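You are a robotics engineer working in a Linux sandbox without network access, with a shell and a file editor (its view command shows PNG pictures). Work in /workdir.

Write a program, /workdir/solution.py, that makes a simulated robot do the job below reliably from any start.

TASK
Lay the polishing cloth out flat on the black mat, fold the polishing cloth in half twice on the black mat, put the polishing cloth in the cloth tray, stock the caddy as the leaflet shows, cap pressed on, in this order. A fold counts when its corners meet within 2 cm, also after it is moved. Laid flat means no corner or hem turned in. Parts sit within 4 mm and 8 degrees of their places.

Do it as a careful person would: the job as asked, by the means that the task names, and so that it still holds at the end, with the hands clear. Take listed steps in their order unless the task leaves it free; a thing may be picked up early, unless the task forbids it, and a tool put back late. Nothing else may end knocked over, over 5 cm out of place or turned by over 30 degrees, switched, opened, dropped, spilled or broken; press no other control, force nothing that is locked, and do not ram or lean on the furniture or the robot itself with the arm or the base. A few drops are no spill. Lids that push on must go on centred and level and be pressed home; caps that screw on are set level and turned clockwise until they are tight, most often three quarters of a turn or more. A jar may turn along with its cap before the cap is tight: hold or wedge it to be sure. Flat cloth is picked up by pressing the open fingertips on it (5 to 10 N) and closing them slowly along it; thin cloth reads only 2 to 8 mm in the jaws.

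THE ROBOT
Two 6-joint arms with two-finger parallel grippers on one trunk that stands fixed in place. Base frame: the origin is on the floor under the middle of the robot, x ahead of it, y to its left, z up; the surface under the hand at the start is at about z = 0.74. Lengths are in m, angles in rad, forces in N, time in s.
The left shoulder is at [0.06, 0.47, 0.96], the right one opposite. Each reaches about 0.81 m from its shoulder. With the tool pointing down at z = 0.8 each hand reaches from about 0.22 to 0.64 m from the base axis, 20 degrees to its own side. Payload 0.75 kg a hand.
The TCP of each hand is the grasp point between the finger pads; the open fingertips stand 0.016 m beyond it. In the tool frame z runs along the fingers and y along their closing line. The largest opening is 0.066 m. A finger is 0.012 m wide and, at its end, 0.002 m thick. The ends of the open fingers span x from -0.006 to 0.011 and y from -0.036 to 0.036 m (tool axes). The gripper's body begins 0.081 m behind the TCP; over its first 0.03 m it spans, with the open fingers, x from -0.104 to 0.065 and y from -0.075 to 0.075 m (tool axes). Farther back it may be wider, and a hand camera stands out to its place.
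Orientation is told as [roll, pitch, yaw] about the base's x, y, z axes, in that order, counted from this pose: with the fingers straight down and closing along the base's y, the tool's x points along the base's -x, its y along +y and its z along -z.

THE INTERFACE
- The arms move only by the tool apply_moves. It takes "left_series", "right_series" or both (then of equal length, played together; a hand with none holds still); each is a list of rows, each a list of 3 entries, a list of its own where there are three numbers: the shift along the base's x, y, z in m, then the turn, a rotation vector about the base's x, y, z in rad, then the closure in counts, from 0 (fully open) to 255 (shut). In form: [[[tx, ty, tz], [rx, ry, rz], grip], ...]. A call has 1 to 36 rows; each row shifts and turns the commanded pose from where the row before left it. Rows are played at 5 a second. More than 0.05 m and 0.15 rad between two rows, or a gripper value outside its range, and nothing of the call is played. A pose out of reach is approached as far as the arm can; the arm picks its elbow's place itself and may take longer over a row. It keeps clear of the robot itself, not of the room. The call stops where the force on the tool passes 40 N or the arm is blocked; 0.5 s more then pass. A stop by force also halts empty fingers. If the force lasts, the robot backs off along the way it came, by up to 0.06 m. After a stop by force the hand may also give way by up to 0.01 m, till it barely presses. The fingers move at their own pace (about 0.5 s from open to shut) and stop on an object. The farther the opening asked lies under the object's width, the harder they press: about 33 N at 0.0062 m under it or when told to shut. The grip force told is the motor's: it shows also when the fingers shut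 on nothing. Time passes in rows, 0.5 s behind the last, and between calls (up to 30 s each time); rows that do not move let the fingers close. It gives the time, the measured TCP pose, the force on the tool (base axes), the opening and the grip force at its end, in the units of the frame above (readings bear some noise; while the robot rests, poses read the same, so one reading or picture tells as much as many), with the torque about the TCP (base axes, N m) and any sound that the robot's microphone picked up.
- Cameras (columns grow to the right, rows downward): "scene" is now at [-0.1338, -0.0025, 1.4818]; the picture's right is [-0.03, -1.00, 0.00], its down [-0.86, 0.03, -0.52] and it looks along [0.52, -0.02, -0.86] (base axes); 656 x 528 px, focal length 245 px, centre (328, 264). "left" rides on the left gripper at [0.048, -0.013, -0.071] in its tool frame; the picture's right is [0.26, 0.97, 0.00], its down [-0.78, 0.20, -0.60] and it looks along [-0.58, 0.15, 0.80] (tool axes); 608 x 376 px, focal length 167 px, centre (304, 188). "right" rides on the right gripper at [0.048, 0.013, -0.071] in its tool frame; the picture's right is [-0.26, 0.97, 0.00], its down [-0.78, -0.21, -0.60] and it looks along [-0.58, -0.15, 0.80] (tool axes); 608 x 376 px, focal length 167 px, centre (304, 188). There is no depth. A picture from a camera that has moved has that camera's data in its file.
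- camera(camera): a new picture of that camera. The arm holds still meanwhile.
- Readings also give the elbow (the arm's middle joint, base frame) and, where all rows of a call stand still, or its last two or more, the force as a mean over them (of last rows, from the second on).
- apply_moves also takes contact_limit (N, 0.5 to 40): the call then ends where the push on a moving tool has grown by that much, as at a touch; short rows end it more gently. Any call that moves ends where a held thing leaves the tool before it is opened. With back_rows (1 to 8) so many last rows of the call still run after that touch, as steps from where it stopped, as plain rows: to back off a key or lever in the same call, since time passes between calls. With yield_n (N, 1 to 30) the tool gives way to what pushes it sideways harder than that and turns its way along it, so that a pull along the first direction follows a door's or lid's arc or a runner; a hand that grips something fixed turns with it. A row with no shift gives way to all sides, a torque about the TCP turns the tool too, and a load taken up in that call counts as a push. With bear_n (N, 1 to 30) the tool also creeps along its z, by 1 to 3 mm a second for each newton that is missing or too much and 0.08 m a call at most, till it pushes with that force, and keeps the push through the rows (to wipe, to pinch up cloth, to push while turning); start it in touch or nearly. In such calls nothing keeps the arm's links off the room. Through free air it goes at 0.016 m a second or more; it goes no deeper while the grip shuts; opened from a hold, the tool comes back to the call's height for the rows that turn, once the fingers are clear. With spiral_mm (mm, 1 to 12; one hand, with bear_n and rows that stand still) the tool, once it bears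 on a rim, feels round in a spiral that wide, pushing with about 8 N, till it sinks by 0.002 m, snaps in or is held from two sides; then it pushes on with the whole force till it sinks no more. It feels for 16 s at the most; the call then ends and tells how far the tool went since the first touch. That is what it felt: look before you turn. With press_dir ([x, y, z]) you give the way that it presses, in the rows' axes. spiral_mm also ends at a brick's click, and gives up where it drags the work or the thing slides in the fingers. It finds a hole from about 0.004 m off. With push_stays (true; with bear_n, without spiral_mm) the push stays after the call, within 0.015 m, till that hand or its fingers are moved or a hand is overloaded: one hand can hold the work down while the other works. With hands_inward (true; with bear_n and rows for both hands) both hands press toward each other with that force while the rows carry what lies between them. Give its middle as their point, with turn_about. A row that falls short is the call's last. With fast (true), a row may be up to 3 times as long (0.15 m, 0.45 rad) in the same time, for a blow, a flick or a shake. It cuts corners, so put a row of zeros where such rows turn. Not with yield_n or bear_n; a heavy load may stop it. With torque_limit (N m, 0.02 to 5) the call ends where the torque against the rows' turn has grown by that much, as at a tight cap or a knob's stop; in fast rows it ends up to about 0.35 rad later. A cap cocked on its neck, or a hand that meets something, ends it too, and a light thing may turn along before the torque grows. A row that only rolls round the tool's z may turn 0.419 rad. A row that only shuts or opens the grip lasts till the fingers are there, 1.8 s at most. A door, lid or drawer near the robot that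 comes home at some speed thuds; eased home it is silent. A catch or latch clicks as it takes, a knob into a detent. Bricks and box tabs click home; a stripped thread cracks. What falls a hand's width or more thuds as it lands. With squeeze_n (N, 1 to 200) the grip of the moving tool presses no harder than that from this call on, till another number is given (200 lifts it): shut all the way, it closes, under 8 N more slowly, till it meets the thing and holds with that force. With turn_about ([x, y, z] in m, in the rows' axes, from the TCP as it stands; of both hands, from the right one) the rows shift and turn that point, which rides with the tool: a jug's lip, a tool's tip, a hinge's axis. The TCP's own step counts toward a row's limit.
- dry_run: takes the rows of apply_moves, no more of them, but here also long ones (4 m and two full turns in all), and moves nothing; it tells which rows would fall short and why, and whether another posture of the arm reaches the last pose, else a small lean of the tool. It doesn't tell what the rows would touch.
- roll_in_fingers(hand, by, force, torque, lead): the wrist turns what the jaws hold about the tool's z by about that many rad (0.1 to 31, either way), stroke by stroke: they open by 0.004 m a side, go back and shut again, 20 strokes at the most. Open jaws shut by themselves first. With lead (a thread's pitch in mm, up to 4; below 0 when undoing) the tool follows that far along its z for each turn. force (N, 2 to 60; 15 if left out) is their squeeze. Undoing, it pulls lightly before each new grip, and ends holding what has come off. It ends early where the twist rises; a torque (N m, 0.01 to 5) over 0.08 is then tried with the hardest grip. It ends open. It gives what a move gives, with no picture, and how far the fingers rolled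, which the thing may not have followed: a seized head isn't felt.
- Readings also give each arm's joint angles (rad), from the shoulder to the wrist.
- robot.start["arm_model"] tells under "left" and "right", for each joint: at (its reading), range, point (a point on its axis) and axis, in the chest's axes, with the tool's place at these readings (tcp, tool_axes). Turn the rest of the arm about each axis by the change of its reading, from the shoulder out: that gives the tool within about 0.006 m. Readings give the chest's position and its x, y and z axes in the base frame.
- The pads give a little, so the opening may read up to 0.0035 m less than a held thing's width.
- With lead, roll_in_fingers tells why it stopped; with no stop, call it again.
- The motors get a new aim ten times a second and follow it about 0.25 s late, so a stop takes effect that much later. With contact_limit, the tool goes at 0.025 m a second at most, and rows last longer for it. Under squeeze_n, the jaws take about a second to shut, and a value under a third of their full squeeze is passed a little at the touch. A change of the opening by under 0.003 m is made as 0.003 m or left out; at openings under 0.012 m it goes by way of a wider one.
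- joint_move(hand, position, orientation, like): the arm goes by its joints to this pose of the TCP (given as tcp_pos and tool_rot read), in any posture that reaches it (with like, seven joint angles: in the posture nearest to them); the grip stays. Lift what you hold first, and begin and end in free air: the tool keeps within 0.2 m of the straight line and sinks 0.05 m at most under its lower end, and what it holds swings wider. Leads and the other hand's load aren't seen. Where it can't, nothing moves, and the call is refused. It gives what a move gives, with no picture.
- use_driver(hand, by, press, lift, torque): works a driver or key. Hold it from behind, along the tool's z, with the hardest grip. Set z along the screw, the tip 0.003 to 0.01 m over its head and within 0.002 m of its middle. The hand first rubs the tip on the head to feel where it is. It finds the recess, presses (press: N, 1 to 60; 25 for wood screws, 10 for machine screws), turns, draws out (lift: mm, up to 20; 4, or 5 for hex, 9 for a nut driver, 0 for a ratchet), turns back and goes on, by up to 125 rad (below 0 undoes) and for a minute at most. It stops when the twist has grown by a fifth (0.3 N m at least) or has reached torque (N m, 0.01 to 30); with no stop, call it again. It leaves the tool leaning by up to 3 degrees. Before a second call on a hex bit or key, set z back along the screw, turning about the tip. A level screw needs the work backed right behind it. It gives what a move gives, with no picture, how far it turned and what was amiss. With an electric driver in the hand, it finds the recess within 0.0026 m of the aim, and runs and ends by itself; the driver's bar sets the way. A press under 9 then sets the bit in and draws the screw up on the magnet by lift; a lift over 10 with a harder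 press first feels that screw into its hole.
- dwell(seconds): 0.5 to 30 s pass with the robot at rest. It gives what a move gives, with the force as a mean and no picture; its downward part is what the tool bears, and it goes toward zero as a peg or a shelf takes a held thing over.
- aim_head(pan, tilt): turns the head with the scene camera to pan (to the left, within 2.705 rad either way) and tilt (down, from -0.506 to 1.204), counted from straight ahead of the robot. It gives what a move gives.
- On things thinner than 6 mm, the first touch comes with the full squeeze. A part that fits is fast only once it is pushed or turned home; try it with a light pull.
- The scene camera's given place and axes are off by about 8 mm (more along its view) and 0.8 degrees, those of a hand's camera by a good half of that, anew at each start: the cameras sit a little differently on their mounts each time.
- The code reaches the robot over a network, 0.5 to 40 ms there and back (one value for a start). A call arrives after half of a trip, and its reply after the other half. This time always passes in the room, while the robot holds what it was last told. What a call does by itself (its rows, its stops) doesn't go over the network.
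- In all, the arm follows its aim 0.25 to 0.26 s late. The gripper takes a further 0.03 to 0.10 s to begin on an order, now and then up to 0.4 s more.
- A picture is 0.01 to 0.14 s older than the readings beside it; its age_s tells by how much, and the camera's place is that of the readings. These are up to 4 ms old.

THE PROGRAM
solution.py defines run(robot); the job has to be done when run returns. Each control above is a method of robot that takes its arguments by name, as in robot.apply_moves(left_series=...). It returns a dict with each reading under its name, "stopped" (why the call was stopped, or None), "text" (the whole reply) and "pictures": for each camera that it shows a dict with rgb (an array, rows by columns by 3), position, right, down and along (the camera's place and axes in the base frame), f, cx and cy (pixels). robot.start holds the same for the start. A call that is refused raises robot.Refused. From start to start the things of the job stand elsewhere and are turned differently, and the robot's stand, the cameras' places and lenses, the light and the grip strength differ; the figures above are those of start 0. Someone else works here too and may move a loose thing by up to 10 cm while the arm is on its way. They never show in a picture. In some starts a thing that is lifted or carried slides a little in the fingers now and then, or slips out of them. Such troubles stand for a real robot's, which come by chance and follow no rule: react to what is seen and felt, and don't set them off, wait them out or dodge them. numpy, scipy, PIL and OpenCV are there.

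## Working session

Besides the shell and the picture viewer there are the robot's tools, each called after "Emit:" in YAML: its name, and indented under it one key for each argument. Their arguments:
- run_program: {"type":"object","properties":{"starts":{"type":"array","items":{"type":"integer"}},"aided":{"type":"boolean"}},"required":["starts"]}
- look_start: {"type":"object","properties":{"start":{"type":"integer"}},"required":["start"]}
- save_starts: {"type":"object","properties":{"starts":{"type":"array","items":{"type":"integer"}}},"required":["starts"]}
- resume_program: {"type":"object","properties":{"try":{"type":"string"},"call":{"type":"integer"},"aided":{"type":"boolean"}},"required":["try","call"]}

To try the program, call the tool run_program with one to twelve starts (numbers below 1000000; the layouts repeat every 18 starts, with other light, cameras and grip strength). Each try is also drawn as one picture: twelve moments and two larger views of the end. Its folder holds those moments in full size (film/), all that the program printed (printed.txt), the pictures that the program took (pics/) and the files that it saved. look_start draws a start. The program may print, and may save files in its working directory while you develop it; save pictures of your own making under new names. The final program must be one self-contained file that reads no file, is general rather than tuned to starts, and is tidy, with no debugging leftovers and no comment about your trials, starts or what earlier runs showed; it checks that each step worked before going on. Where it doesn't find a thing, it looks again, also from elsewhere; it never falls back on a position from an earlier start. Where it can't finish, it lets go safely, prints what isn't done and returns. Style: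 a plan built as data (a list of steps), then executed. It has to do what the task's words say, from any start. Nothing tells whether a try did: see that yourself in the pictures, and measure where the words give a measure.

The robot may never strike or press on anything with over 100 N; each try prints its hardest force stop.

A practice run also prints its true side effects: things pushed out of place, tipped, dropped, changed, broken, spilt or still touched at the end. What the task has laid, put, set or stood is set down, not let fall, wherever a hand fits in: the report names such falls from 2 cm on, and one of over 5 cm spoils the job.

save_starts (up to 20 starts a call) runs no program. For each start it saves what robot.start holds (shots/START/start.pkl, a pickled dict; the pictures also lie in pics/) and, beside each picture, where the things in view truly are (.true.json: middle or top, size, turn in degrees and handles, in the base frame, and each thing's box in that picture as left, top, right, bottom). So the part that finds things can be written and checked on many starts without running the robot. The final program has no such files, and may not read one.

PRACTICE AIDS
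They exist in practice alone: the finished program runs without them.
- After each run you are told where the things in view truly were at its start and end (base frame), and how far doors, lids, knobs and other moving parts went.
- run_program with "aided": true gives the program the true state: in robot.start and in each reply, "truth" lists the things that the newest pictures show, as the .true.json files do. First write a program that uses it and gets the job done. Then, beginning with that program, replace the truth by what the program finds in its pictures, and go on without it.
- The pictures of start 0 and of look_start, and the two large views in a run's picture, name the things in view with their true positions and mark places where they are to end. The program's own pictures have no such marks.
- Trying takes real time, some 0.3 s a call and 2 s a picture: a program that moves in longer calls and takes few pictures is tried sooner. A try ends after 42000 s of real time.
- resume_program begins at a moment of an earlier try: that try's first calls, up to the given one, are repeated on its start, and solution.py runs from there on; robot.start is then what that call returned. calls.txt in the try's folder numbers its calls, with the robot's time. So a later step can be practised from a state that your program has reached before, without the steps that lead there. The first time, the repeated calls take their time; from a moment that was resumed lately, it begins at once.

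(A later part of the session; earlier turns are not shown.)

```bash
cd /workdir && wc -l dev/src/*.py && cat dev/src/45_fold.py
```

```text
    84 dev/src/00_base.py
   333 dev/src/10_arm.py
   206 dev/src/20_calib.py
   108 dev/src/25_survey.py
   145 dev/src/30_see.py
   306 dev/src/40_cloth.py
   394 dev/src/45_fold.py
   266 dev/src/50_things.py
   133 dev/src/55_plan.py
   316 dev/src/60_stock.py
    83 dev/src/65_caddy.py
    70 dev/src/70_run.py
  2444 total


# ---------------------------------------------------------------- folding

RIDGE_OPENING = 0.043
RIDGE_WIDTH = 0.016
LONGEST_HALF = 0.151
# Place along x, height and tilt of the fingertips while the hanging halves are drawn down on the mat.
LAY_HALVES = ((0.56, 0.168, 0.55), (0.555, 0.150, 0.55), (0.50, 0.132, 0.50), (0.44, 0.112, 0.38),
              (0.39, 0.085, 0.22), (0.34, 0.048, 0.08), (0.30, 0.015, 0.0))
# The arch lies so far from the strip's end and from its hems, and is raised between two openings.
ARCH_ALONG = 0.045
ARCH_INSET = 0.034
ARCH_OPENINGS = 0.056, 0.040, 0.035
TUNNEL_ROOM = 0.004
HEM_SLOPE = 0.60
HEM_OPENING = 0.032
HEM_DEPTH = 0.042
SPINE_ALONG = 0.042
SPINE_INNER = 0.03
ROLLED_WRIST = np.array([0.0, 0.0, 0.0, 1.5, 0.0, 0.0])
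# Share of the way and height of the fingertips while a fold is turned over, and each hand's roll and bend.
FLIP = ((0.06, 0.032, (0.3, 0.55), (0.6, 1.3)), (0.16, 0.058, (0.75, 0.35), (0.95, 0.85)),
        (0.28, 0.080, (1.2, 0.15), (1.3, 0.45)), (0.45, 0.090, (1.65, -0.03), (1.65, -0.03)),
        (0.64, 0.080, (2.0, -0.2), (2.0, -0.2)), (0.79, 0.062, (2.3, -0.4), (2.3, -0.4)),
        (0.91, 0.040, (2.7, -0.6), (2.75, -0.6)), (1.0, 0.016, (np.pi, -0.75), (np.pi, -0.8)))
# So far from the strip's far end and from its hems do the left fingertips lay the carried end down.
LANDING = 0.041, 0.046
RELEASE = 0.016
SMOOTHING = 0.07, 0.106
FOLD_OPENING = 0.04
# Share of the way to the tray's rim, share of the turn, height and slope of the fingertips that tow the cloth.
TOW_ROUND = ((0.2, 0.2, 0.025, 0.68), (0.45, 0.5, 0.032, 0.78), (0.7, 0.8, 0.04, 0.82), (1.0, 1.0, 0.045, 0.88))
# Way past the tray's middle, height and slope.
TOW_IN = ((-0.04, 0.045, 1.0), (0.02, 0.026, 1.2), (0.054, 0.02, 1.3))


def tip_pose(tip, axes):
    return tip - axes @ FINGERTIP, axes


def come_down(rig, poses):
    """Brings the fingertips to their poses just above the cloth, and presses them on it."""
    if rig.follow({arm: [pose] for arm, pose in poses.items()}, 0.018):
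        raise Failed("a hand struck something")
    rig.settle(poses, 0.0007, 4)
    rig.press(poses, PINCH_FORCE)


def close_slowly(rig, shifts, width, rows):
    rig.nudge(shifts, closure(width), rows)
    rig.open_to(shifts, width)


def raise_ridge(rig, cloth):
    """Both hands gather a ridge on the line that halves the cloth between its near and its far edge."""
    holds = []
    for arm in rig.arms.values():
        out = arm.side * cloth.leftward
        point = cloth.rim(cloth.centre, out) - 0.022 * out
        point = (cloth.rim(point, cloth.ahead) + cloth.rim(point, -cloth.ahead)) / 2 + 0.002 * cloth.ahead
        holds.append(Hold(arm, point, bearing(-out), 0.35))
        arm.grip = closure(RIDGE_OPENING)
    rig.swing({h.arm: (h.pose(0.05)[0] + [0.0, 0.02 * h.arm.side, 0.0], h.pose()[1]) for h in holds})
    come_down(rig, {hold.arm: hold.pose(0.007) for hold in holds})
    for width in (RIDGE_WIDTH, 0.0):
        close_slowly(rig, {hold.arm: 0 * UP for hold in holds}, width, 7)
        rig.ease(rig.arms.values())
    return holds


def holds_middle(rig, hold):
    """Whether the cloth reaches equally far to both sides of a hand's shut fingers."""
    view, tip = rig.look(hold.arm), at_height(hold.arm.tip, hold.point[2])
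    out, steps, halves = unit(hold.arm.pose[1][:, 0] * [1, 1, 0]), np.arange(0.095, 0.2, 0.001), []
    for way in (-1, 1):
        pixels = view.pixels(tip + np.arange(-0.012, 0.018, 0.001)[:, None, None] * out
                             + way * steps[:, None] * np.cross(out, UP))
        reaches = (steps * (is_yellow(colours_at(view.rgb, pixels)) & view.shows(pixels))).max(1)
        halves.append(np.median(reaches[reaches > 0]) if reaches.any() else 0.0)
    note(*mm(halves))  # DBG
    return hold.arm.width > CLOTH_IN_JAWS and max(halves) + np.ptp(halves) / 2 < LONGEST_HALF


def folded_cloth(job, folds):
    """The cloth in the head's picture, where it has the shape of so many clean folds."""
    cloth = Cloth(job.overview(), job.room, MAT_TOP + 0.004 * folds)
    short, long = np.sort(cloth.sides)
    probe(job.rig, 'shape', (short, long, cloth.area))  # DBG
    if not (0.135 < short < 0.175 and abs(long - CLOTH_SIDE / folds) < 0.04 and cloth.area > 0.75 * short * long):
        raise Failed("the cloth's corners do not meet")
    return cloth


def fold_once(job):
    rig = job.rig
    cloth = Cloth(job.overview(), job.room)
    if not cloth.is_flat:
        raise Failed("the cloth no longer lies flat")
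    holds = raise_ridge(rig, cloth)
    probe(rig, 'ridge')  # DBG
    if not all(holds_middle(rig, hold) for hold in holds):
        spread(rig, {hold.arm: 0 * UP for hold in holds})
        raise Failed("the fingers did not get the cloth's middle")
    hang_and_lay(rig, holds, LAY_HALVES)
    rig.open_to(rig.arms.values(), 0.03)
    folded_cloth(job, 1)


def turn_strip(job):
    """Slides the halved cloth round by a quarter turn, its hems to the left, and draws it taut."""
    cloth, mat = folded_cloth(job, 1), job.room.mat
    start, goal = at_height(cloth.centre, MAT_TOP), np.array([mat[0] - 0.015, max(mat[1] + 0.02, -0.035), MAT_TOP])
    spokes, turned = np.array([[0.02, 0.12, 0.0], [0.03, -0.11, 0.0]]), np.pi / 2 - cloth.yaw
    routes = stroke_routes({
        arm: [start + s * (goal - start) + rot_z(cloth.yaw + s * (turned + 0.06)) @ spoke * (1 + 0.05 * s)
              for s in np.linspace(0, 1, 10)] for arm, spoke in zip(job.rig.arms.values(), spokes)}, turned)
    if not routes:
        raise Failed("the halved cloth is out of reach")
    stroke(job.rig, routes)
    cloth = folded_cloth(job, 1)
    if cloth.sides[0] < cloth.sides[1] or abs(cloth.yaw) > 0.2:
        raise Failed("the halved cloth has not turned with the fingers")


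def side_axes(side, inward, slope):
    """Fingers that point inward and down by `slope`, one above the other, the camera to their left
    (`side` 1) or to their right (-1)."""
    z, x = np.cos(slope) * inward - np.sin(slope) * UP, side * np.cross(UP, inward)
    return np.stack([x, np.cross(z, x), z], 1)


def tunnel(view, mouth, along):
    """Where along the hem a fingertip has most room under the arch, and how much."""
    spots, heights = np.arange(-0.024, 0.036, 0.0005), np.arange(-0.012, 0.03, 0.0005)
    red, green, blue = colours_at(view.rgb, view.pixels(mouth + spots[:, None, None] * along + heights[:, None] * UP)).T
    cloth = (blue < 0.55 * green - 4) & (green < 1.08 * red)
    roof = ndimage.median_filter(heights[cloth.argmax(0)], 5)
    floor = np.interp(spots, spots[[0, -1]], [np.median(roof[:8]), np.median(roof[-8:])])
    room = ndimage.gaussian_filter1d(ndimage.minimum_filter1d(roof - floor, 21), 2)
    best = np.argmax(np.where(np.abs(spots) < 0.014, room, -1.0))
    return spots[best], room[best]


def feel_mat(rig, arm, pose, opening):
    """Comes down from a pose till the lower finger touches; gives the fingertips' mean height there."""
    rig.follow({arm: [pose]}, 0.008)
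    rig.settle({arm: pose}, 0.001, 2)
    rig.press([arm], 3.0, FINGERTIP - np.sign(pose[1][2, 1]) * np.array([0.0, opening / 2 + 0.002, 0.0]))
    height = arm.tip[2]
    probe(rig, 'felt', height - (pose[0] + pose[1] @ FINGERTIP)[2] + 0.004)  # DBG
    rig.ease([arm])
    return height


def take_hems(rig, strip, along):
    """The right hand arches both layers near the strip's end; the left one reaches in under the arch.
    Tells whether it has got both."""
    left, right, out = rig.left, rig.right, np.cross(UP, along)
    hem = strip.rim(strip.corners[0] + ARCH_ALONG * along - 0.03 * out, out)
    middle = at_height(strip.rim(hem - ARCH_INSET * out, -along), MAT_TOP) + ARCH_ALONG * along
    arch = Hold(right, middle + 0.003 * UP, bearing(out), 0.58)
    axes, mouth = side_axes(1, -out, HEM_SLOPE), middle + ARCH_INSET * out
    tip = mouth - HEM_DEPTH * out + (HEM_OPENING / 2 + 0.005) * np.cos(HEM_SLOPE) * UP
    lookout = tip_pose(mouth - 0.028 * along + 0.02 * out + 0.022 * UP, axes)
    left.grip, right.grip = closure(HEM_OPENING), closure(ARCH_OPENINGS[0])
    if left.joints[4] > 0:
        rig.take_posture(left, left.inverse(*tip_pose(tip + [0.02, 0.07, 0.1], axes), ROLLED_WRIST))
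    rig.follow({left: [lookout]}, 0.018)
    rig.swing({right: arch.pose(0.05)})
    come_down(rig, {right: arch.pose(0.006)})
    for opening in ARCH_OPENINGS[1:]:
        close_slowly(rig, {right: 0 * UP}, opening, 7)
        aside, room = tunnel(rig.look(left), mouth - 0.003 * out, along)
        probe(rig, 'front', (aside, room, mouth, along))  # DBG
        if room > TUNNEL_ROOM:
            break
    tip = tip + aside * along
    outside = tip_pose(tip + (HEM_DEPTH + 0.019) * out + 0.004 * UP, axes)
    tip = at_height(tip, feel_mat(rig, left, outside, HEM_OPENING) + 0.001)
    for pose in (tip_pose(tip + back * out, axes) for back in np.linspace(HEM_DEPTH + 0.002, 0.0, 5)):
        rig.follow({left: [pose]}, 0.008)
        rig.settle({left: pose}, 0.001, 2)
    probe(rig, 'in')  # DBG
    rig.ease([right])
    rig.follow({right: [(right.place + 0.05 * UP - 0.04 * out, right.pose[1])]}, 0.015)
    for width in (0.016, 0.007, 0.0):
        close_slowly(rig, {left: 0 * UP}, width, 3)
    rig.follow({left: [tip_pose(tip + 0.012 * along + 0.02 * UP, axes)]}, 0.015)
    view = rig.look(left)
    beneath = at_height(tip, MAT_TOP + 0.002) + np.array(
        [a * along + b * out for a in np.arange(-0.003, 0.033, 0.003) for b in np.arange(0.001, 0.017, 0.003)])
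    left_behind = is_yellow(colours_at(view.rgb, view.pixels(beneath))).mean()
    probe(rig, 'lifted', (left_behind, view.pixels(beneath)))  # DBG
    rig.follow({left: [tip_pose(tip + 0.005 * along, axes)]}, 0.01)
    if left_behind < 0.4 and left.width > CLOTH_IN_JAWS:
        return True
    rig.open_to([left], HEM_OPENING)
    rig.follow({left: [outside]}, 0.01)
    return False


def scoop_fold(rig, arm, nose, out, axes, thick, inner, shift):
    """One fingertip presses on the layers `inner` behind a fold, the other scoops the fold up."""
    outer = 0.012
    axes = turn(np.cross(UP, out) * np.arcsin(0.6 * thick / (inner + outer))) @ axes
    point = at_height(nose + (outer - inner) / 2 * out, MAT_TOP + 0.7 * thick)
    arm.grip = closure(inner + outer)
    rig.swing({arm: arm.within_reach(point + 0.06 * UP, axes)})
    come_down(rig, {arm: arm.within_reach(point + 0.007 * UP, axes)})
    close_slowly(rig, {arm: -shift * out}, 0.0, 7)
    rig.ease([arm])
    if arm.width < CLOTH_IN_JAWS:
        raise Failed("the fingers did not pick the fold up")


def flip_pose(arm, tip, out, roll, bend):
    """Fingers that hold the cloth from the side, bent against its plane, and rolled over with it."""
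    return tip_pose(tip, turn(roll * out) @ side_axes(arm.side, -arm.side * out, bend))


def flip_route(arm, out, goal):
    """A hand's poses in an arc to the goal, rolling as far as its wrist allows."""
    stations = [(at_height(arm.tip + share * (goal - arm.tip), MAT_TOP + height), *hands[HANDS.index(arm.name)])
                for share, height, *hands in FLIP]
    end, _, last_bend = stations[-1]
    for most in np.arange(np.pi, 2.4, -0.04):
        last = flip_pose(arm, end, out, most, last_bend)
        joints = arm.inverse(*last, arm.joints)
        if joints is not None and joints[2] > 0.6 and -2.92 < joints[5] < 1.0:
            return [flip_pose(arm, tip, out, min(roll, most - 0.15), bend) for tip, roll, bend in stations[:-1]] + [last]
    raise Failed("the far end of the halved cloth is out of reach")


def edge_beyond(view, points, way):
    """How far the cloth's edge lies beyond some points along it, at each of them."""
    steps = np.arange(-0.025, 0.025, 0.0005)
    cloth = is_yellow(colours_at(view.rgb, view.pixels(points[:, None] + steps[:, None] * way)))
    return np.where(cloth, steps, steps[0]).max(1)


def sight_far_end(rig, corner, along):
    """The strip's far corner, sighted along its edge: the head sees it too far off where it curls up."""
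    out = np.cross(UP, along)
    rig.swing({rig.right: rig.right.within_reach(corner - 0.11 * out + 0.1 * UP, tool_axes(bearing(out), 0.75))})
    rig.call("dwell", seconds=0.5)
    edge = corner - np.outer(np.arange(0.008, 0.03, 0.002), out)
    beyond = np.median(edge_beyond(rig.look(rig.right), edge, along))
    probe(rig, 'sighted', (corner + beyond * along, corner))  # DBG
    return corner + beyond * along if abs(beyond) < 0.02 else corner


def turn_over(rig, along, goals):
    """Both hands take the strip's end over to their goals, and line it up with the hems below.
    Gives the place that the left one is to come down at."""
    out = np.cross(UP, along)
    routes, aside = {arm: flip_route(arm, out, goal) for arm, goal in goals.items()}, 0.0
    for first in range(0, len(FLIP), 2):
        if first == len(FLIP) - 2:
            hem = goals[rig.left] + LANDING[1] * out + np.outer(np.arange(-0.02, 0.02, 0.002), along)
            rig.call("dwell", seconds=0.5)
            aside = np.clip(np.median(edge_beyond(rig.look(rig.left), hem - 0.001 * UP, out)), -0.012, 0.012)
            probe(rig, 'hem', aside)  # DBG
        legs = {arm: [(place + aside * out, axes) for place, axes in route[first:first + 2]]
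                for arm, route in routes.items()}
        if rig.follow(legs, 0.018):
            raise Failed("the hands were stopped while they turned the fold over")
    rig.settle({arm: leg[-1] for arm, leg in legs.items()}, 0.001, 2)
    return goals[rig.left] + aside * out


def draw_out(rig, arm):
    """Opens the jaws a little and draws the fingers out from between the layers."""
    rig.open_to([arm], RELEASE)
    place, axes = arm.place - 0.055 * arm.pose[1][:, 2], arm.pose[1]
    rig.follow({arm: [(place, axes)]}, 0.01)
    rig.follow({arm: [(place + [-0.04, 0.02 * arm.side, 0.09], axes @ rot_z(0.6 * arm.side))]})


def smooth_out(rig, landing, out):
    """The left hand holds the hems down while the right one lets go and strokes the slack away from them;
    the right one then holds the cloth down while the left one lets go."""
    left, right, start = rig.left, rig.right, at_height(landing, MAT_TOP + 0.009)
    rig.settle({left: tip_pose(start, left.pose[1])}, 0.001, 2)
    rig.press([left], 5.0)
    draw_out(rig, right)
    probe(rig, 'pinned')  # DBG
    stroke(rig, {right: [tip_pose(start - gone * out, tool_axes(bearing(out), 0.58)) for gone in SMOOTHING]})
    if ANCHOR:
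        come_down(rig, {right: tip_pose(start - 0.08 * out + 0.008 * UP, right.pose[1])})
    else:
        rig.follow({right: [(right.place + 0.04 * UP - 0.04 * out, right.pose[1])]})
    probe(rig, 'smooth')  # DBG
    rig.ease([left])
    rig.follow({left: [(left.place + 0.008 * UP, left.pose[1])]}, 0.008)
    draw_out(rig, left)
    probe(rig, 'free')  # DBG
    if ANCHOR:
        rig.ease([right])


def fold_again(job):
    rig = job.rig
    job.park()
    for _ in range(3):
        job.park(rig.right)
        strip = Cloth(rig.look(), job.room, MAT_TOP + 0.004)
        along = unit(at_height(strip.corners[3] - strip.corners[0], 0.0))
        probe(rig, 'before', strip.corners)  # DBG
        if take_hems(rig, strip, along):
            break
    else:
        raise Failed("the fingers did not get both layers of the halved cloth")
    out = np.cross(UP, along)
    sighted = sight_far_end(rig, Cloth(rig.look(), job.room, MAT_TOP + 0.004).corners[3], along)
    length = apart(sighted, rig.left.tip)
    end = strip.rim(strip.corners[1] + 0.03 * (along + out), -along)
    scoop_fold(rig, rig.right, strip.rim(end + SPINE_ALONG * along, -out), -out, tool_axes(bearing(-along), 0.25),
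               0.003, SPINE_INNER, SPINE_INNER / 2 - 0.001)
    far = Cloth(rig.look(), job.room, MAT_TOP + 0.004).corners
    probe(rig, 'spine', far)  # DBG
    goal = far[3] + (length - apart(far[3], rig.left.tip) - LANDING[0]) * along - LANDING[1] * out
    shift = ((far[2] - rig.right.tip) @ along - LANDING[0]) * along + (goal - rig.left.tip) @ out * out
    landing = turn_over(rig, along, {rig.left: goal, rig.right: rig.right.tip + shift})
    probe(rig, 'held', landing)  # DBG
    smooth_out(rig, landing, out)
    folded_cloth(job, 2)
    job.fold_heading = bearing(along)


def grip_fold(rig, nose, inward, slope):
    """The right hand takes a round fold by its faces, with its lower finger under the bulge."""
    arm, axes = rig.right, side_axes(1, inward, slope)
    lower = nose - axes @ (FINGERTIP - [0.0, FOLD_OPENING / 2 + 0.002, 0.0])
    arm.grip = closure(FOLD_OPENING)
    above = arm.inverse(lower - 0.03 * inward + 0.1 * UP, axes)
    if above is None:
        raise Failed("the folded cloth is out of reach")
    rig.take_posture(arm, above if above[4] < 0 else flipped(above))
    for depth, height in ((-0.014, 0.004), (0.006, 0.001)):
        pose = lower + depth * inward + height * UP, axes
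        if rig.follow({arm: [pose]}, 0.012):
            raise Failed("a hand struck something")
        rig.settle({arm: pose}, 0.001, 3)
    for width in (0.026, 0.013, 0.0):
        close_slowly(rig, {arm: 0 * UP}, width, 3)
    if arm.width < CLOTH_IN_JAWS:
        raise Failed("the fingers did not pick the fold up")


def tow_route(start, way, tray, yaw):
    """Places, headings and slopes of the fingertips that swing the cloth round behind them and over the rim."""
    onward, last = heading(yaw - np.pi / 2), yaw + 1.48
    tray = tray + 0.008 * heading(yaw)
    rim = tray - TRAY_SIDE / 2 * onward
    bend = np.array([min(rim[0], start[0]) - 0.09 * np.cos(way), start[1] + 0.3 * (rim[1] - start[1]), 0.0])
    route = [(at_height((1 - s) ** 2 * start + 2 * s * (1 - s) * bend + s ** 2 * rim, TABLE + height),
              way + turned * (last - way), slope) for s, turned, height, slope in TOW_ROUND]
    route += [(at_height(tray + gone * onward, TABLE + height), last, slope) for gone, height, slope in TOW_IN]
    return [station for station in route[:-1] if (station[0] - start) @ onward > 0] + route[-1:]


def tow_pose(arm, tip, way, slope):
    """The fingers' pose at a station, less steep where the wrist would meet its end."""
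    for less in np.arange(0.0, 0.5, 0.03):
        pose = tip_pose(tip, side_axes(1, heading(way), slope - less))
        joints = arm.inverse(*pose, arm.joints)
        if joints is not None and 0.0 < joints[5] < 2.9:
            return pose
    raise Failed("the tray is out of reach")


def put_in_tray(job):
    """Tows the cloth by its last fold, so that its layers lie on each other all the way."""
    rig, arm = job.rig, job.rig.right
    cloth = folded_cloth(job, 2)
    tray, yaw = job.find_tray(rig.look())
    inward = max(quarters(cloth.yaw), key=lambda n: n @ heading(job.fold_heading))
    across = np.cross(UP, inward)
    ends = [cloth.rim(cloth.centre + aside * across, -inward) for aside in (-0.035, 0.035)]
    way = bearing(np.cross(ends[1] - ends[0], UP))
    nose = at_height(cloth.rim(cloth.centre, -inward), MAT_TOP)
    near_tray = np.abs((nose - 0.1 * inward - tray) @ rot_z(yaw))[:2].max() < TRAY_SIDE / 2 + 0.04
    grip_fold(rig, nose, heading(way), 1.0 if near_tray else HEM_SLOPE)
    probe(rig, 'picked')  # DBG
    for tip, job.fold_heading, slope in tow_route(arm.tip, way, tray, yaw):
        convey(rig, {arm: tow_pose(arm, tip, job.fold_heading, slope)}, 0.015)
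        probe(rig, 'tow')  # DBG
    rig.open_to([arm], 0.03)
    rig.nudge({arm: -0.12 * arm.pose[1][:, 2]}, rows=8)
    cloth = folded_cloth(job, 2)
    tray, yaw = job.find_tray(rig.look())
    if np.abs((cloth.outline - tray) @ rot_z(yaw))[:, :2].max() > TRAY_SIDE / 2 + 0.005:
        raise Failed("the cloth does not lie within the tray")
```

```bash
cd /workdir && cat dev/src/40_cloth.py
```

```text
# ---------------------------------------------------------------- handling the cloth

CLOTH_SIDE = 0.30
# The near, right, far and left hem are at least so long where they have no ruck.
SMOOTH_HEMS = np.array([0.294, 0.299, 0.294, 0.299])
CLOTH_IN_JAWS = 0.0009
PINCH_OPENING = 0.048
PINCH_FORCE = 8.0
DRAG_REACH = 0.69
STROKE_REACH = 0.71
FRONT = 0.29
OPEN_AREA = 0.07
# Way to go and height of the fingertips while the cloth, hanging from a hem, is drawn down on the mat.
LAY_OPEN = ((0.27, 0.32), (0.27, 0.30), (0.285, 0.27), (0.27, 0.245), (0.15, 0.145), (0.005, 0.014))


@dataclass
class Hold:
    """A pinch: its place, the tool's yaw and lean, and what it costs the arm."""
    arm: Arm
    point: np.ndarray
    yaw: float
    lean: float
    cost: float = 0.0

    def pose(self, height=0.0):
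        axes = tool_axes(self.yaw, self.lean)
        return self.point + height * UP - axes @ FINGERTIP, axes


def surface_under(room, point):
    return at_height(point, MAT_TOP if room.mat_margin(point) > -0.02 else TABLE)


def holds_at(arm, point, across, twist=0.0):
    """The ways to pinch at a point with the jaws closing about along `across`, best first."""
    holds = []
    for side, off, lean in itertools.product((-1, 1), np.unique([-twist, -twist / 2, 0.0, twist / 2, twist]),
                                             np.arange(-0.7, 0.75, 0.1)):
        hold = Hold(arm, point, bearing(across) + side * np.pi / 2 + off, lean)
        hold.cost = (max(arm.strain(hold.pose(h)) for h in (0.0, 0.03)) + 2 * abs(lean) + 2 * abs(off)
                     + 0.1 * abs(wrap(hold.yaw - arm.outward(point))))
        if np.isfinite(hold.cost):
            holds.append(hold)
    return sorted(holds, key=lambda hold: hold.cost)


def pinch(rig, holds, opening=PINCH_OPENING):
    """Presses the open fingertips on the cloth and gathers it between them."""
    for attempt in range(3):
        empty = [hold for hold in holds if attempt == 0 or hold.arm.width < CLOTH_IN_JAWS]
        for hold in empty:
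            hold.arm.grip = closure(opening + 0.006 * attempt)
        if attempt == 0:
            rig.swing({h.arm: h.arm.within_reach(h.point + 0.09 * UP, h.pose()[1]) for h in holds})
        else:
            rig.follow({h.arm: [h.pose(0.025)] for h in empty}, 0.008)
        low = {hold.arm: hold.pose(0.007) for hold in empty}
        rig.follow({arm: [pose] for arm, pose in low.items()}, 0.018)
        rig.settle(low, 0.001, 3)
        rig.press(low, PINCH_FORCE + 2 * attempt)
        rig.nudge({arm: 0 * UP for arm in low}, 255, rows=7)
        rig.ease(low)
        if all(hold.arm.width > CLOTH_IN_JAWS for hold in holds):
            return
    rig.open_to([hold.arm for hold in holds], opening)
    raise Failed("the fingers did not pick the cloth up")


def convey(rig, goals, pace):
    """Takes the hands to their poses; the cloth must stay in the jaws."""
    for _ in range(3):
        stopped = rig.follow({arm: [pose] for arm, pose in goals.items()}, pace)
        if any(arm.width < CLOTH_IN_JAWS / 2 for arm in goals):
            raise Failed("the cloth slipped out of the fingers")
        if not stopped:
            break
        if "left the tool" not in stopped:
            raise Failed("a hand struck something")


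def carry(rig, routes, pace=0.018):
    """Takes the fingertips through their places and axes, leaning where the reach asks for it."""
    for station in zip(*routes.values()):
        convey(rig, {arm: arm.within_reach(*pose) for arm, pose in zip(routes, station)}, pace)


def spread(rig, outward):
    """Lets go with the fingertips on the mat, so that they smooth the pinch out."""
    rig.press(outward, 5.0)
    rig.nudge({arm: way * PINCH_OPENING / 2 for arm, way in outward.items()}, closure(PINCH_OPENING), rows=5)
    rig.ease(outward)


def tauten(rig, most):
    """Parts the hands till the cloth between them is taut; gives their span."""
    span = apart(rig.left.tip, rig.right.tip)
    while span < most:
        line = unit(at_height(rig.left.tip - rig.right.tip, 0.0))
        carry(rig, {arm: [(arm.tip + arm.side * 0.004 * line, arm.pose[1])] for arm in rig.arms.values()})
        before, span = span, apart(rig.left.tip, rig.right.tip)
        if span < before + 0.003 or (rig.right.force - rig.left.force) @ line > 2 * 6.0:
            break
    return span


def best_place(cloth, room, yaw):
    """Where on the mat the open cloth has most room."""
    free = cloth.free_mat(room)
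    side = np.linspace(-1, 1, 31)
    border = np.r_[[(a, b, 0) for a in side for b in (-1, 1)], [(a, b, 0) for a in (-1, 1) for b in side]]
    border = border @ rot_z(yaw).T * CLOTH_SIDE / 2
    steps = np.arange(-0.06, 0.061, 0.005)
    places = room.mat + np.array([(x, y, 0.0) for x in steps for y in steps])
    clear = cloth.plan.at(free, places[:, None] + border).min(1)
    liked = room.mat + [-0.03, 0.0, 0.0]
    return places[np.argmax(np.minimum(clear, 0.03) - 0.1 * np.linalg.norm(places - liked, axis=1))]


def drag(job, cloth, goal):
    """Draws the cloth by its leading hem, raised so that it clears the mat's edge."""
    rig, room = job.rig, job.room
    way = max(quarters(room.mat_yaw), key=lambda n: n @ (goal - cloth.middle))
    normal = max(quarters(cloth.yaw), key=lambda n: n @ way)
    point = surface_under(room, cloth.rim(cloth.middle, way) - 0.02 * normal)
    length = (goal - point) @ way + (0.0 if cloth.area > OPEN_AREA else CLOTH_SIDE / 2)
    options = []
    for arm in rig.arms.values():
        steps = [s for s in np.linspace(0, max(length, 0.05), 41) if apart(point + s * way, arm.shoulder) < DRAG_REACH]
        for hold in holds_at(arm, point, np.cross(UP, normal), 0.3)[:1] if steps else ():
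            options.append((max(steps) - 0.02 * hold.cost, max(steps), hold))
    if not options:
        raise Failed("the cloth is out of reach")
    _, length, hold = max(options, key=lambda option: option[0])
    pinch(rig, [hold], 0.045)
    axes = tool_axes(hold.yaw)
    carry(rig, {hold.arm: [(at_height(point + share * length * way, MAT_TOP + height), axes)
                           for share, height in ((0.15, 0.03), (0.7, 0.03), (1.0, 0.01))]}, 0.02)
    spread(rig, {hold.arm: 0 * UP})


def stroke_routes(lines, turned=0.0):
    """Each hand's poses along its line, turning with the cloth; None where they are out of reach
    or the hands would meet."""
    if any(apart(point, arm.shoulder) > STROKE_REACH for arm, line in lines.items() for point in line):
        return None
    for ends in itertools.product((0.0, 1.3, -1.3), repeat=2):
        stations = {arm: list(zip(line, np.linspace(end - turned, end, len(line))))
                    for end, (arm, line) in zip(ends, lines.items())}
        if any(abs(yaw) > 0.5 and point[0] < FRONT for own in stations.values() for point, yaw in own):
            continue
        try:
            routes = {arm: [arm.within_reach(point, tool_axes(yaw)) for point, yaw in own]
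                      for arm, own in stations.items()}
        except Failed:
            continue
        shapes = [[arm.balls(arm.inverse(*pose), 0.0) for pose in route] for arm, route in routes.items()]
        if min(gap_between(a, b) for a, b in zip(*shapes)) > 0.02:
            return routes
    return None


def corner_strokes(job, cloth, goal):
    """Strokes that take the two corners that lag most toward their places round `goal`."""
    rig, room = job.rig, job.room
    normals = quarters(room.mat_yaw)
    wanted = goal + (normals + np.roll(normals, 1, 0)) * CLOTH_SIDE / 2
    lags = [(wanted - cloth.corners)[[k, (k + 1) % 4]].mean(0) @ normals[k] for k in range(4)]
    partly_off = room.mat_margin(cloth.corners[[0, 3]]).min() < -0.02 and lags[1] > 0.03
    usable = cloth.plan.places[(cloth.depth > 0.011) & (cloth.free_mat(room, 0.02) > 0.028)]
    for k in [1] if partly_off else np.argsort(lags)[::-1][:2]:
        ends = [k, (k + 1) % 4]
        if not len(usable):
            break
        starts = np.array([at_height(usable[np.linalg.norm(usable - c, axis=1).argmin()], MAT_TOP)
                           for c in cloth.corners[ends]])
        offsets = (starts - cloth.corners[ends]) * [1, 1, 0]
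        if np.linalg.norm(offsets, axis=1).max() > 0.08:
            continue
        goals = wanted[ends] + offsets @ rot_z(room.mat_yaw - cloth.yaw).T
        if partly_off:
            goals += min(0.0, (starts[0] - goals[0]) @ normals[2]) * normals[2]
        for share, arms in itertools.product(np.arange(1.0, 0.19, -0.05), itertools.permutations(rig.arms.values())):
            routes = stroke_routes({arm: np.linspace(a, a + share * (b - a), 4) for arm, a, b in zip(arms, starts, goals)})
            if routes:
                return routes
    return None


def stretch_strokes(job, cloth):
    """Where a ruck shortens a hem: strokes of both hands that draw its ends apart."""
    k = np.argmax(SMOOTH_HEMS - cloth.hems)
    if cloth.hems[k] > SMOOTH_HEMS[k] or cloth.lags.max() > 0.04 or cloth.area < OPEN_AREA:
        return None
    ends = cloth.corners[[k, (k + 1) % 4]]
    along, pull = unit(ends[1] - ends[0]), min(CLOTH_SIDE - cloth.hems[k], 0.035) / 2 + 0.009
    for inset, arms in itertools.product((0.025, 0.05, 0.075, 0.1), itertools.permutations(job.rig.arms.values())):
        middle = at_height(ends.mean(0) + inset * np.cross(UP, along), MAT_TOP)
        routes = stroke_routes({arm: cloth.rim(middle, way) + np.outer([-0.02, pull - 0.02], way)
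                                for arm, way in zip(arms, (along, -along))})
        if routes:
            return routes
    return None


def slide(rig, routes):
    """Presses the fingertips on the cloth and slides it with them."""
    for arm in routes:
        arm.grip = closure(0.004)
    rig.swing({arm: arm.within_reach(place + axes @ FINGERTIP + 0.08 * UP, axes)
               for arm, ((place, axes), *_) in routes.items()})
    low = {arm: (route[0][0] + 0.008 * UP, route[0][1]) for arm, route in routes.items()}
    rig.follow({arm: [pose] for arm, pose in low.items()}, 0.018)
    rig.settle(low, 0.0015, 2)
    rig.press(routes, 5.0)
    heights = {arm: (arm.place - route[0][0])[2] * UP for arm, route in routes.items()}
    stopped = rig.follow({arm: [(place + heights[arm], axes) for place, axes in route[1:]]
                          for arm, route in routes.items()}, 0.012, bear_n=3, press_dir=[0, 0, -1])
    for arm in routes:
        arm.push = np.zeros(6)
    if stopped:
        raise Failed("a hand struck something")


def stroke(rig, routes):
    slide(rig, routes)
    rig.nudge(dict.fromkeys(routes, 0.025 * UP))


def hang_and_lay(rig, holds, stations):
    """Lifts both pinches till the cloth hangs, draws it taut, and takes it through the stations."""
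    middle = (rig.left.tip + rig.right.tip) / 2
    spokes = [(hold.arm.tip - middle) * [1, 1, 0] for hold in holds]

    def go(route, pace):
        carry(rig, {hold.arm: [(np.array([x, middle[1], MAT_TOP + height]) + spoke, rot_y(-tilt) @ hold.pose()[1])
                               for x, height, tilt in route] for hold, spoke in zip(holds, spokes)}, pace)

    go([(middle[0], stations[0][1], 0.0)], 0.02)
    span = tauten(rig, apart(*spokes) + 0.006)
    spokes = [span / 2 * unit(spoke) for spoke in spokes]
    go(stations[:1], 0.02)
    rig.call("dwell", seconds=1.0)
    probe(rig, 'freed')  # DBG
    go(stations[1:], 0.015)


def shake_out(job, cloth, goal):
    """Hangs the cloth from the sounder of its near and far hems, and lays it down behind that."""
    way = -1 if cloth.hems[0] - cloth.lags[:2].sum() > cloth.hems[2] - cloth.lags[2:].sum() else 1
    corners, holds = cloth.corners[[0, 1] if way < 0 else [3, 2]], []
    leftward = unit(corners[0] - corners[1])
    inward = way * np.cross(UP, leftward)
    for arm, corner in zip(job.rig.arms.values(), corners):
        point = cloth.rim(corner - 0.03 * arm.side * leftward + 0.05 * inward, -inward) + 0.018 * inward
        holds += holds_at(arm, surface_under(job.room, point), leftward, 0.2)[:1]
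    if len(holds) < 2 or apart(*corners) < 0.24:
        raise Failed("the hands cannot take two corners")
    pinch(job.rig, holds, 0.045)
    end = goal[0] + way * (CLOTH_SIDE / 2 - 0.018)
    hang_and_lay(job.rig, holds, [(end - way * to_go, height, 0.0) for to_go, height in LAY_OPEN])
    spread(job.rig, {hold.arm: hold.arm.side * leftward for hold in holds})


def lay_flat(job):
    """Drags and strokes the cloth to its place, stretches it there, and shakes it out where that is in vain."""
    stretches, patience = 2, 5
    for _ in range(20):
        cloth = Cloth(job.overview(), job.room)
        goal = best_place(cloth, job.room, job.room.mat_yaw)
        in_place = (apart(cloth.centre, goal) < 0.02
                    and cloth.plan.at(cloth.free_mat(job.room), cloth.outline).min() > 0.006)
        patience -= apart(cloth.centre, goal) < 0.1 and not cloth.is_flat
        stretch = in_place and stretches and stretch_strokes(job, cloth)
        report(job, cloth, in_place)  # DBG
        if in_place and cloth.is_flat and not stretch:
            return
        try:
            if not patience:
                stretches, patience = 3, 5
                note('SHAKE')  # DBG
                shake_out(job, cloth, goal)
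            elif stretch:
                stretches -= 1
                stroke(job.rig, stretch)
            elif routes := corner_strokes(job, cloth, goal):
                stroke(job.rig, routes)
            else:
                drag(job, cloth, goal)
        except Failed as trouble:
            print(f"Laying the cloth out again: {trouble}.")
            let_cloth_go(job)
    raise Failed("the cloth does not lie flat")


def let_cloth_go(job):
    """Lowers whatever cloth hangs from the jaws to the mat, and opens them."""
    rig = job.rig
    holding = [arm for arm in rig.arms.values()
               if arm.grip == 255 and arm.width > CLOTH_IN_JAWS / 2 and arm.tip[2] > MAT_TOP + 0.05]
    if holding:
        rig.follow({arm: [arm.within_reach(at_height(arm.tip + [0.05, 0, 0], MAT_TOP + 0.025), arm.pose[1])]
                    for arm in holding}, 0.02)
    rig.open_to(rig.arms.values(), PINCH_OPENING)
```

```bash
cd /workdir && cat dev/src/65_caddy.py dev/src/70_run.py
```

```text
# ---------------------------------------------------------------- the caddy in the way

# Where the left hand comes down at the end of the second fold: the far left corner of that room.
FOLDING_ROOM = np.array([0.585, 0.185])
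# High enough for a drooping end to clear the mat's edge.
CADDY_LIFT = 0.032


def move_caddy(job, shift):
    """Lifts the measured caddy by its middle well and sets it down aside."""
    rig, arm = job.rig, job.rig.left
    if job.caddy_home is None:
        job.caddy_home = job.caddy.middle
    well = job.caddy.seat(BLOWER).at(0.004)
    outward = arm.outward(well)
    axes = tool_axes(outward + wrap(2 * (job.caddy.yaw - outward)) / 2)
    lifted = [well + CADDY_LIFT * UP, well + shift + CADDY_LIFT * UP]
    for point in lifted:
        _, axes = arm.within_reach(point, axes)
    arm.grip = 0
    job.approach(arm, tip_pose(lifted[0], axes))
    hover(rig, arm, tip_pose(well, axes), 0.022)
    haul(rig, arm, [tip_pose(well, axes)], 0.008)
    rig.stand({arm: [255] * 8}, squeeze_n=FULL_SQUEEZE)
    try:
        if arm.width < 1.7 * WELLS[BLOWER][1]:
            raise Failed("the caddy is not in the fingers")
        for point in lifted:
            haul(rig, arm, [tip_pose(point, axes)], 0.012)
        haul(rig, arm, [tip_pose(well + shift - 0.001 * UP, axes)], 0.005)
    finally:
        job.caddy = Caddy(job.caddy.middle + at_height(arm.tip - well, 0.0), job.caddy.yaw)
        let_go(rig, arm)


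def stands_on_cloth(view, caddy):
    """The cloth runs up to a stretch of the plate's edge, and does not lie over it."""
    points, ways, owners = caddy_edges()
    edge, inward = (column[owners == "plate"] @ rot_z(caddy.yaw).T for column in (points, ways))
    inside, outside = (is_yellow(colours_at(view.rgb, view.pixels(caddy.middle + edge + step)))
                       for step in (0.005 * inward, -0.006 * inward - 0.008 * UP))
    return outside.sum() >= 4 and inside.sum() < outside.sum() / 4


def free_cloth(job):
    """Takes the caddy off the cloth, where it stands on it."""
    for _ in range(3):
        view = job.overview()
        rough = rough_caddy(view, job.room)
        if rough is None or not stands_on_cloth(view, rough):
            return
        away = rough.middle - Cloth(view, job.room).middle
        if not stands_on_cloth(measure_caddy(job, rough, BLOWER), job.caddy):
            return
        across = heading(job.caddy.yaw + np.pi / 2)
        move_caddy(job, 0.042 * np.sign(across @ away) * across)
    raise Failed("the caddy stands on the cloth")


def in_folding_room(caddy):
    """How far the caddy's wells reach into the room that the left hand needs."""
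    rims = np.concatenate([well.foot + well.kind.radius * ROUND for well in caddy.wells()])
    return (FOLDING_ROOM[1] - rims[rims[:, 0] < FOLDING_ROOM[0], 1]).max(initial=0.0)


def make_room(job):
    for _ in range(3):
        rough = rough_caddy(job.overview(), job.room)
        if rough and not in_folding_room(rough):
            return
        measure_caddy(job, rough, BLOWER)
        if not (depth := in_folding_room(job.caddy)):
            return
        move_caddy(job, np.array([0.0, depth + 0.012, 0.0]))
    raise Failed("the caddy is in the way")


def put_caddy_back(job):
    if job.caddy_home is not None and apart(job.caddy.middle, job.caddy_home) > 0.02:
        measure_caddy(job, rough_caddy(job.overview(), job.room), BLOWER)
        move_caddy(job, job.caddy_home - job.caddy.middle)


# ---------------------------------------------------------------- the plan

@dataclass(frozen=True)
class Step:
    """What is done and by which function; how often it may fail; the step that the work is then
    taken up at, if not this one; and the step without which it cannot be done."""
    name: str
    action: Callable
    tries: int = 2
    back_to: str = None
    needs: str = "measure the table"


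PLAN = [
    Step("measure the table", survey, needs=None),
    Step("take the caddy off the cloth", free_cloth),
    Step("lay the cloth out flat", lay_flat),
    Step("make room for folding", make_room, needs="lay the cloth out flat"),
    Step("fold the cloth in half", fold_once, 4, "lay the cloth out flat", "lay the cloth out flat"),
    Step("turn the halved cloth", turn_strip, 3, "lay the cloth out flat", "fold the cloth in half"),
    Step("fold the cloth in half again", fold_again, 3, "lay the cloth out flat", "turn the halved cloth"),
    Step("put the cloth in the tray", put_in_tray, 3, needs="fold the cloth in half again"),
    Step("put the caddy back", put_caddy_back),
    Step("put the dropper bottle in the caddy", partial(stock, kind=BOTTLE), 1),
    Step("press the cap on", partial(stock, kind=CAP), 1, needs="put the dropper bottle in the caddy"),
    Step("put the dust blower in the caddy", partial(stock, kind=BLOWER), 1),
    Step("put the swab tube in the caddy", partial(stock, kind=TUBE), 1),
    Step("stand the dust blower upright", right_blower, 1, needs="put the dust blower in the caddy"),
]


def clear_hands(job):
    """Lets go of the cloth, and takes both hands away from the table."""
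    for action in (let_cloth_go, Job.park):
        try:
            action(job)
        except Failed as trouble:
            print(f"While clearing the hands, {trouble}.")


def execute(job, plan):
    """Works through the plan; gives the names of the steps that are not done."""
    names = [step.name for step in plan]
    failures, done, index = dict.fromkeys(names, 0), {None}, 0
    while index < len(plan):
        step, index = plan[index], index + 1
        if step.needs not in done:
            continue
        try:
            step.action(job)
            done.add(step.name)
            stage_end(job, step)  # DBG
        except Failed as trouble:
            print(f"Could not {step.name}: {trouble}.")
            stage_end(job, step, trouble)  # DBG
            clear_hands(job)
            failures[step.name] += 1
            if failures[step.name] < step.tries:
                index = names.index(step.back_to or step.name)
                done -= set(names[index:])
    return [name for name in names if name not in done]


def run(robot):
    job = Job(robot)
    undone = execute(job, PLAN)
    clear_hands(job)
    print("Not done: " + "; ".join(undone) + "." if undone else "All done.")
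```

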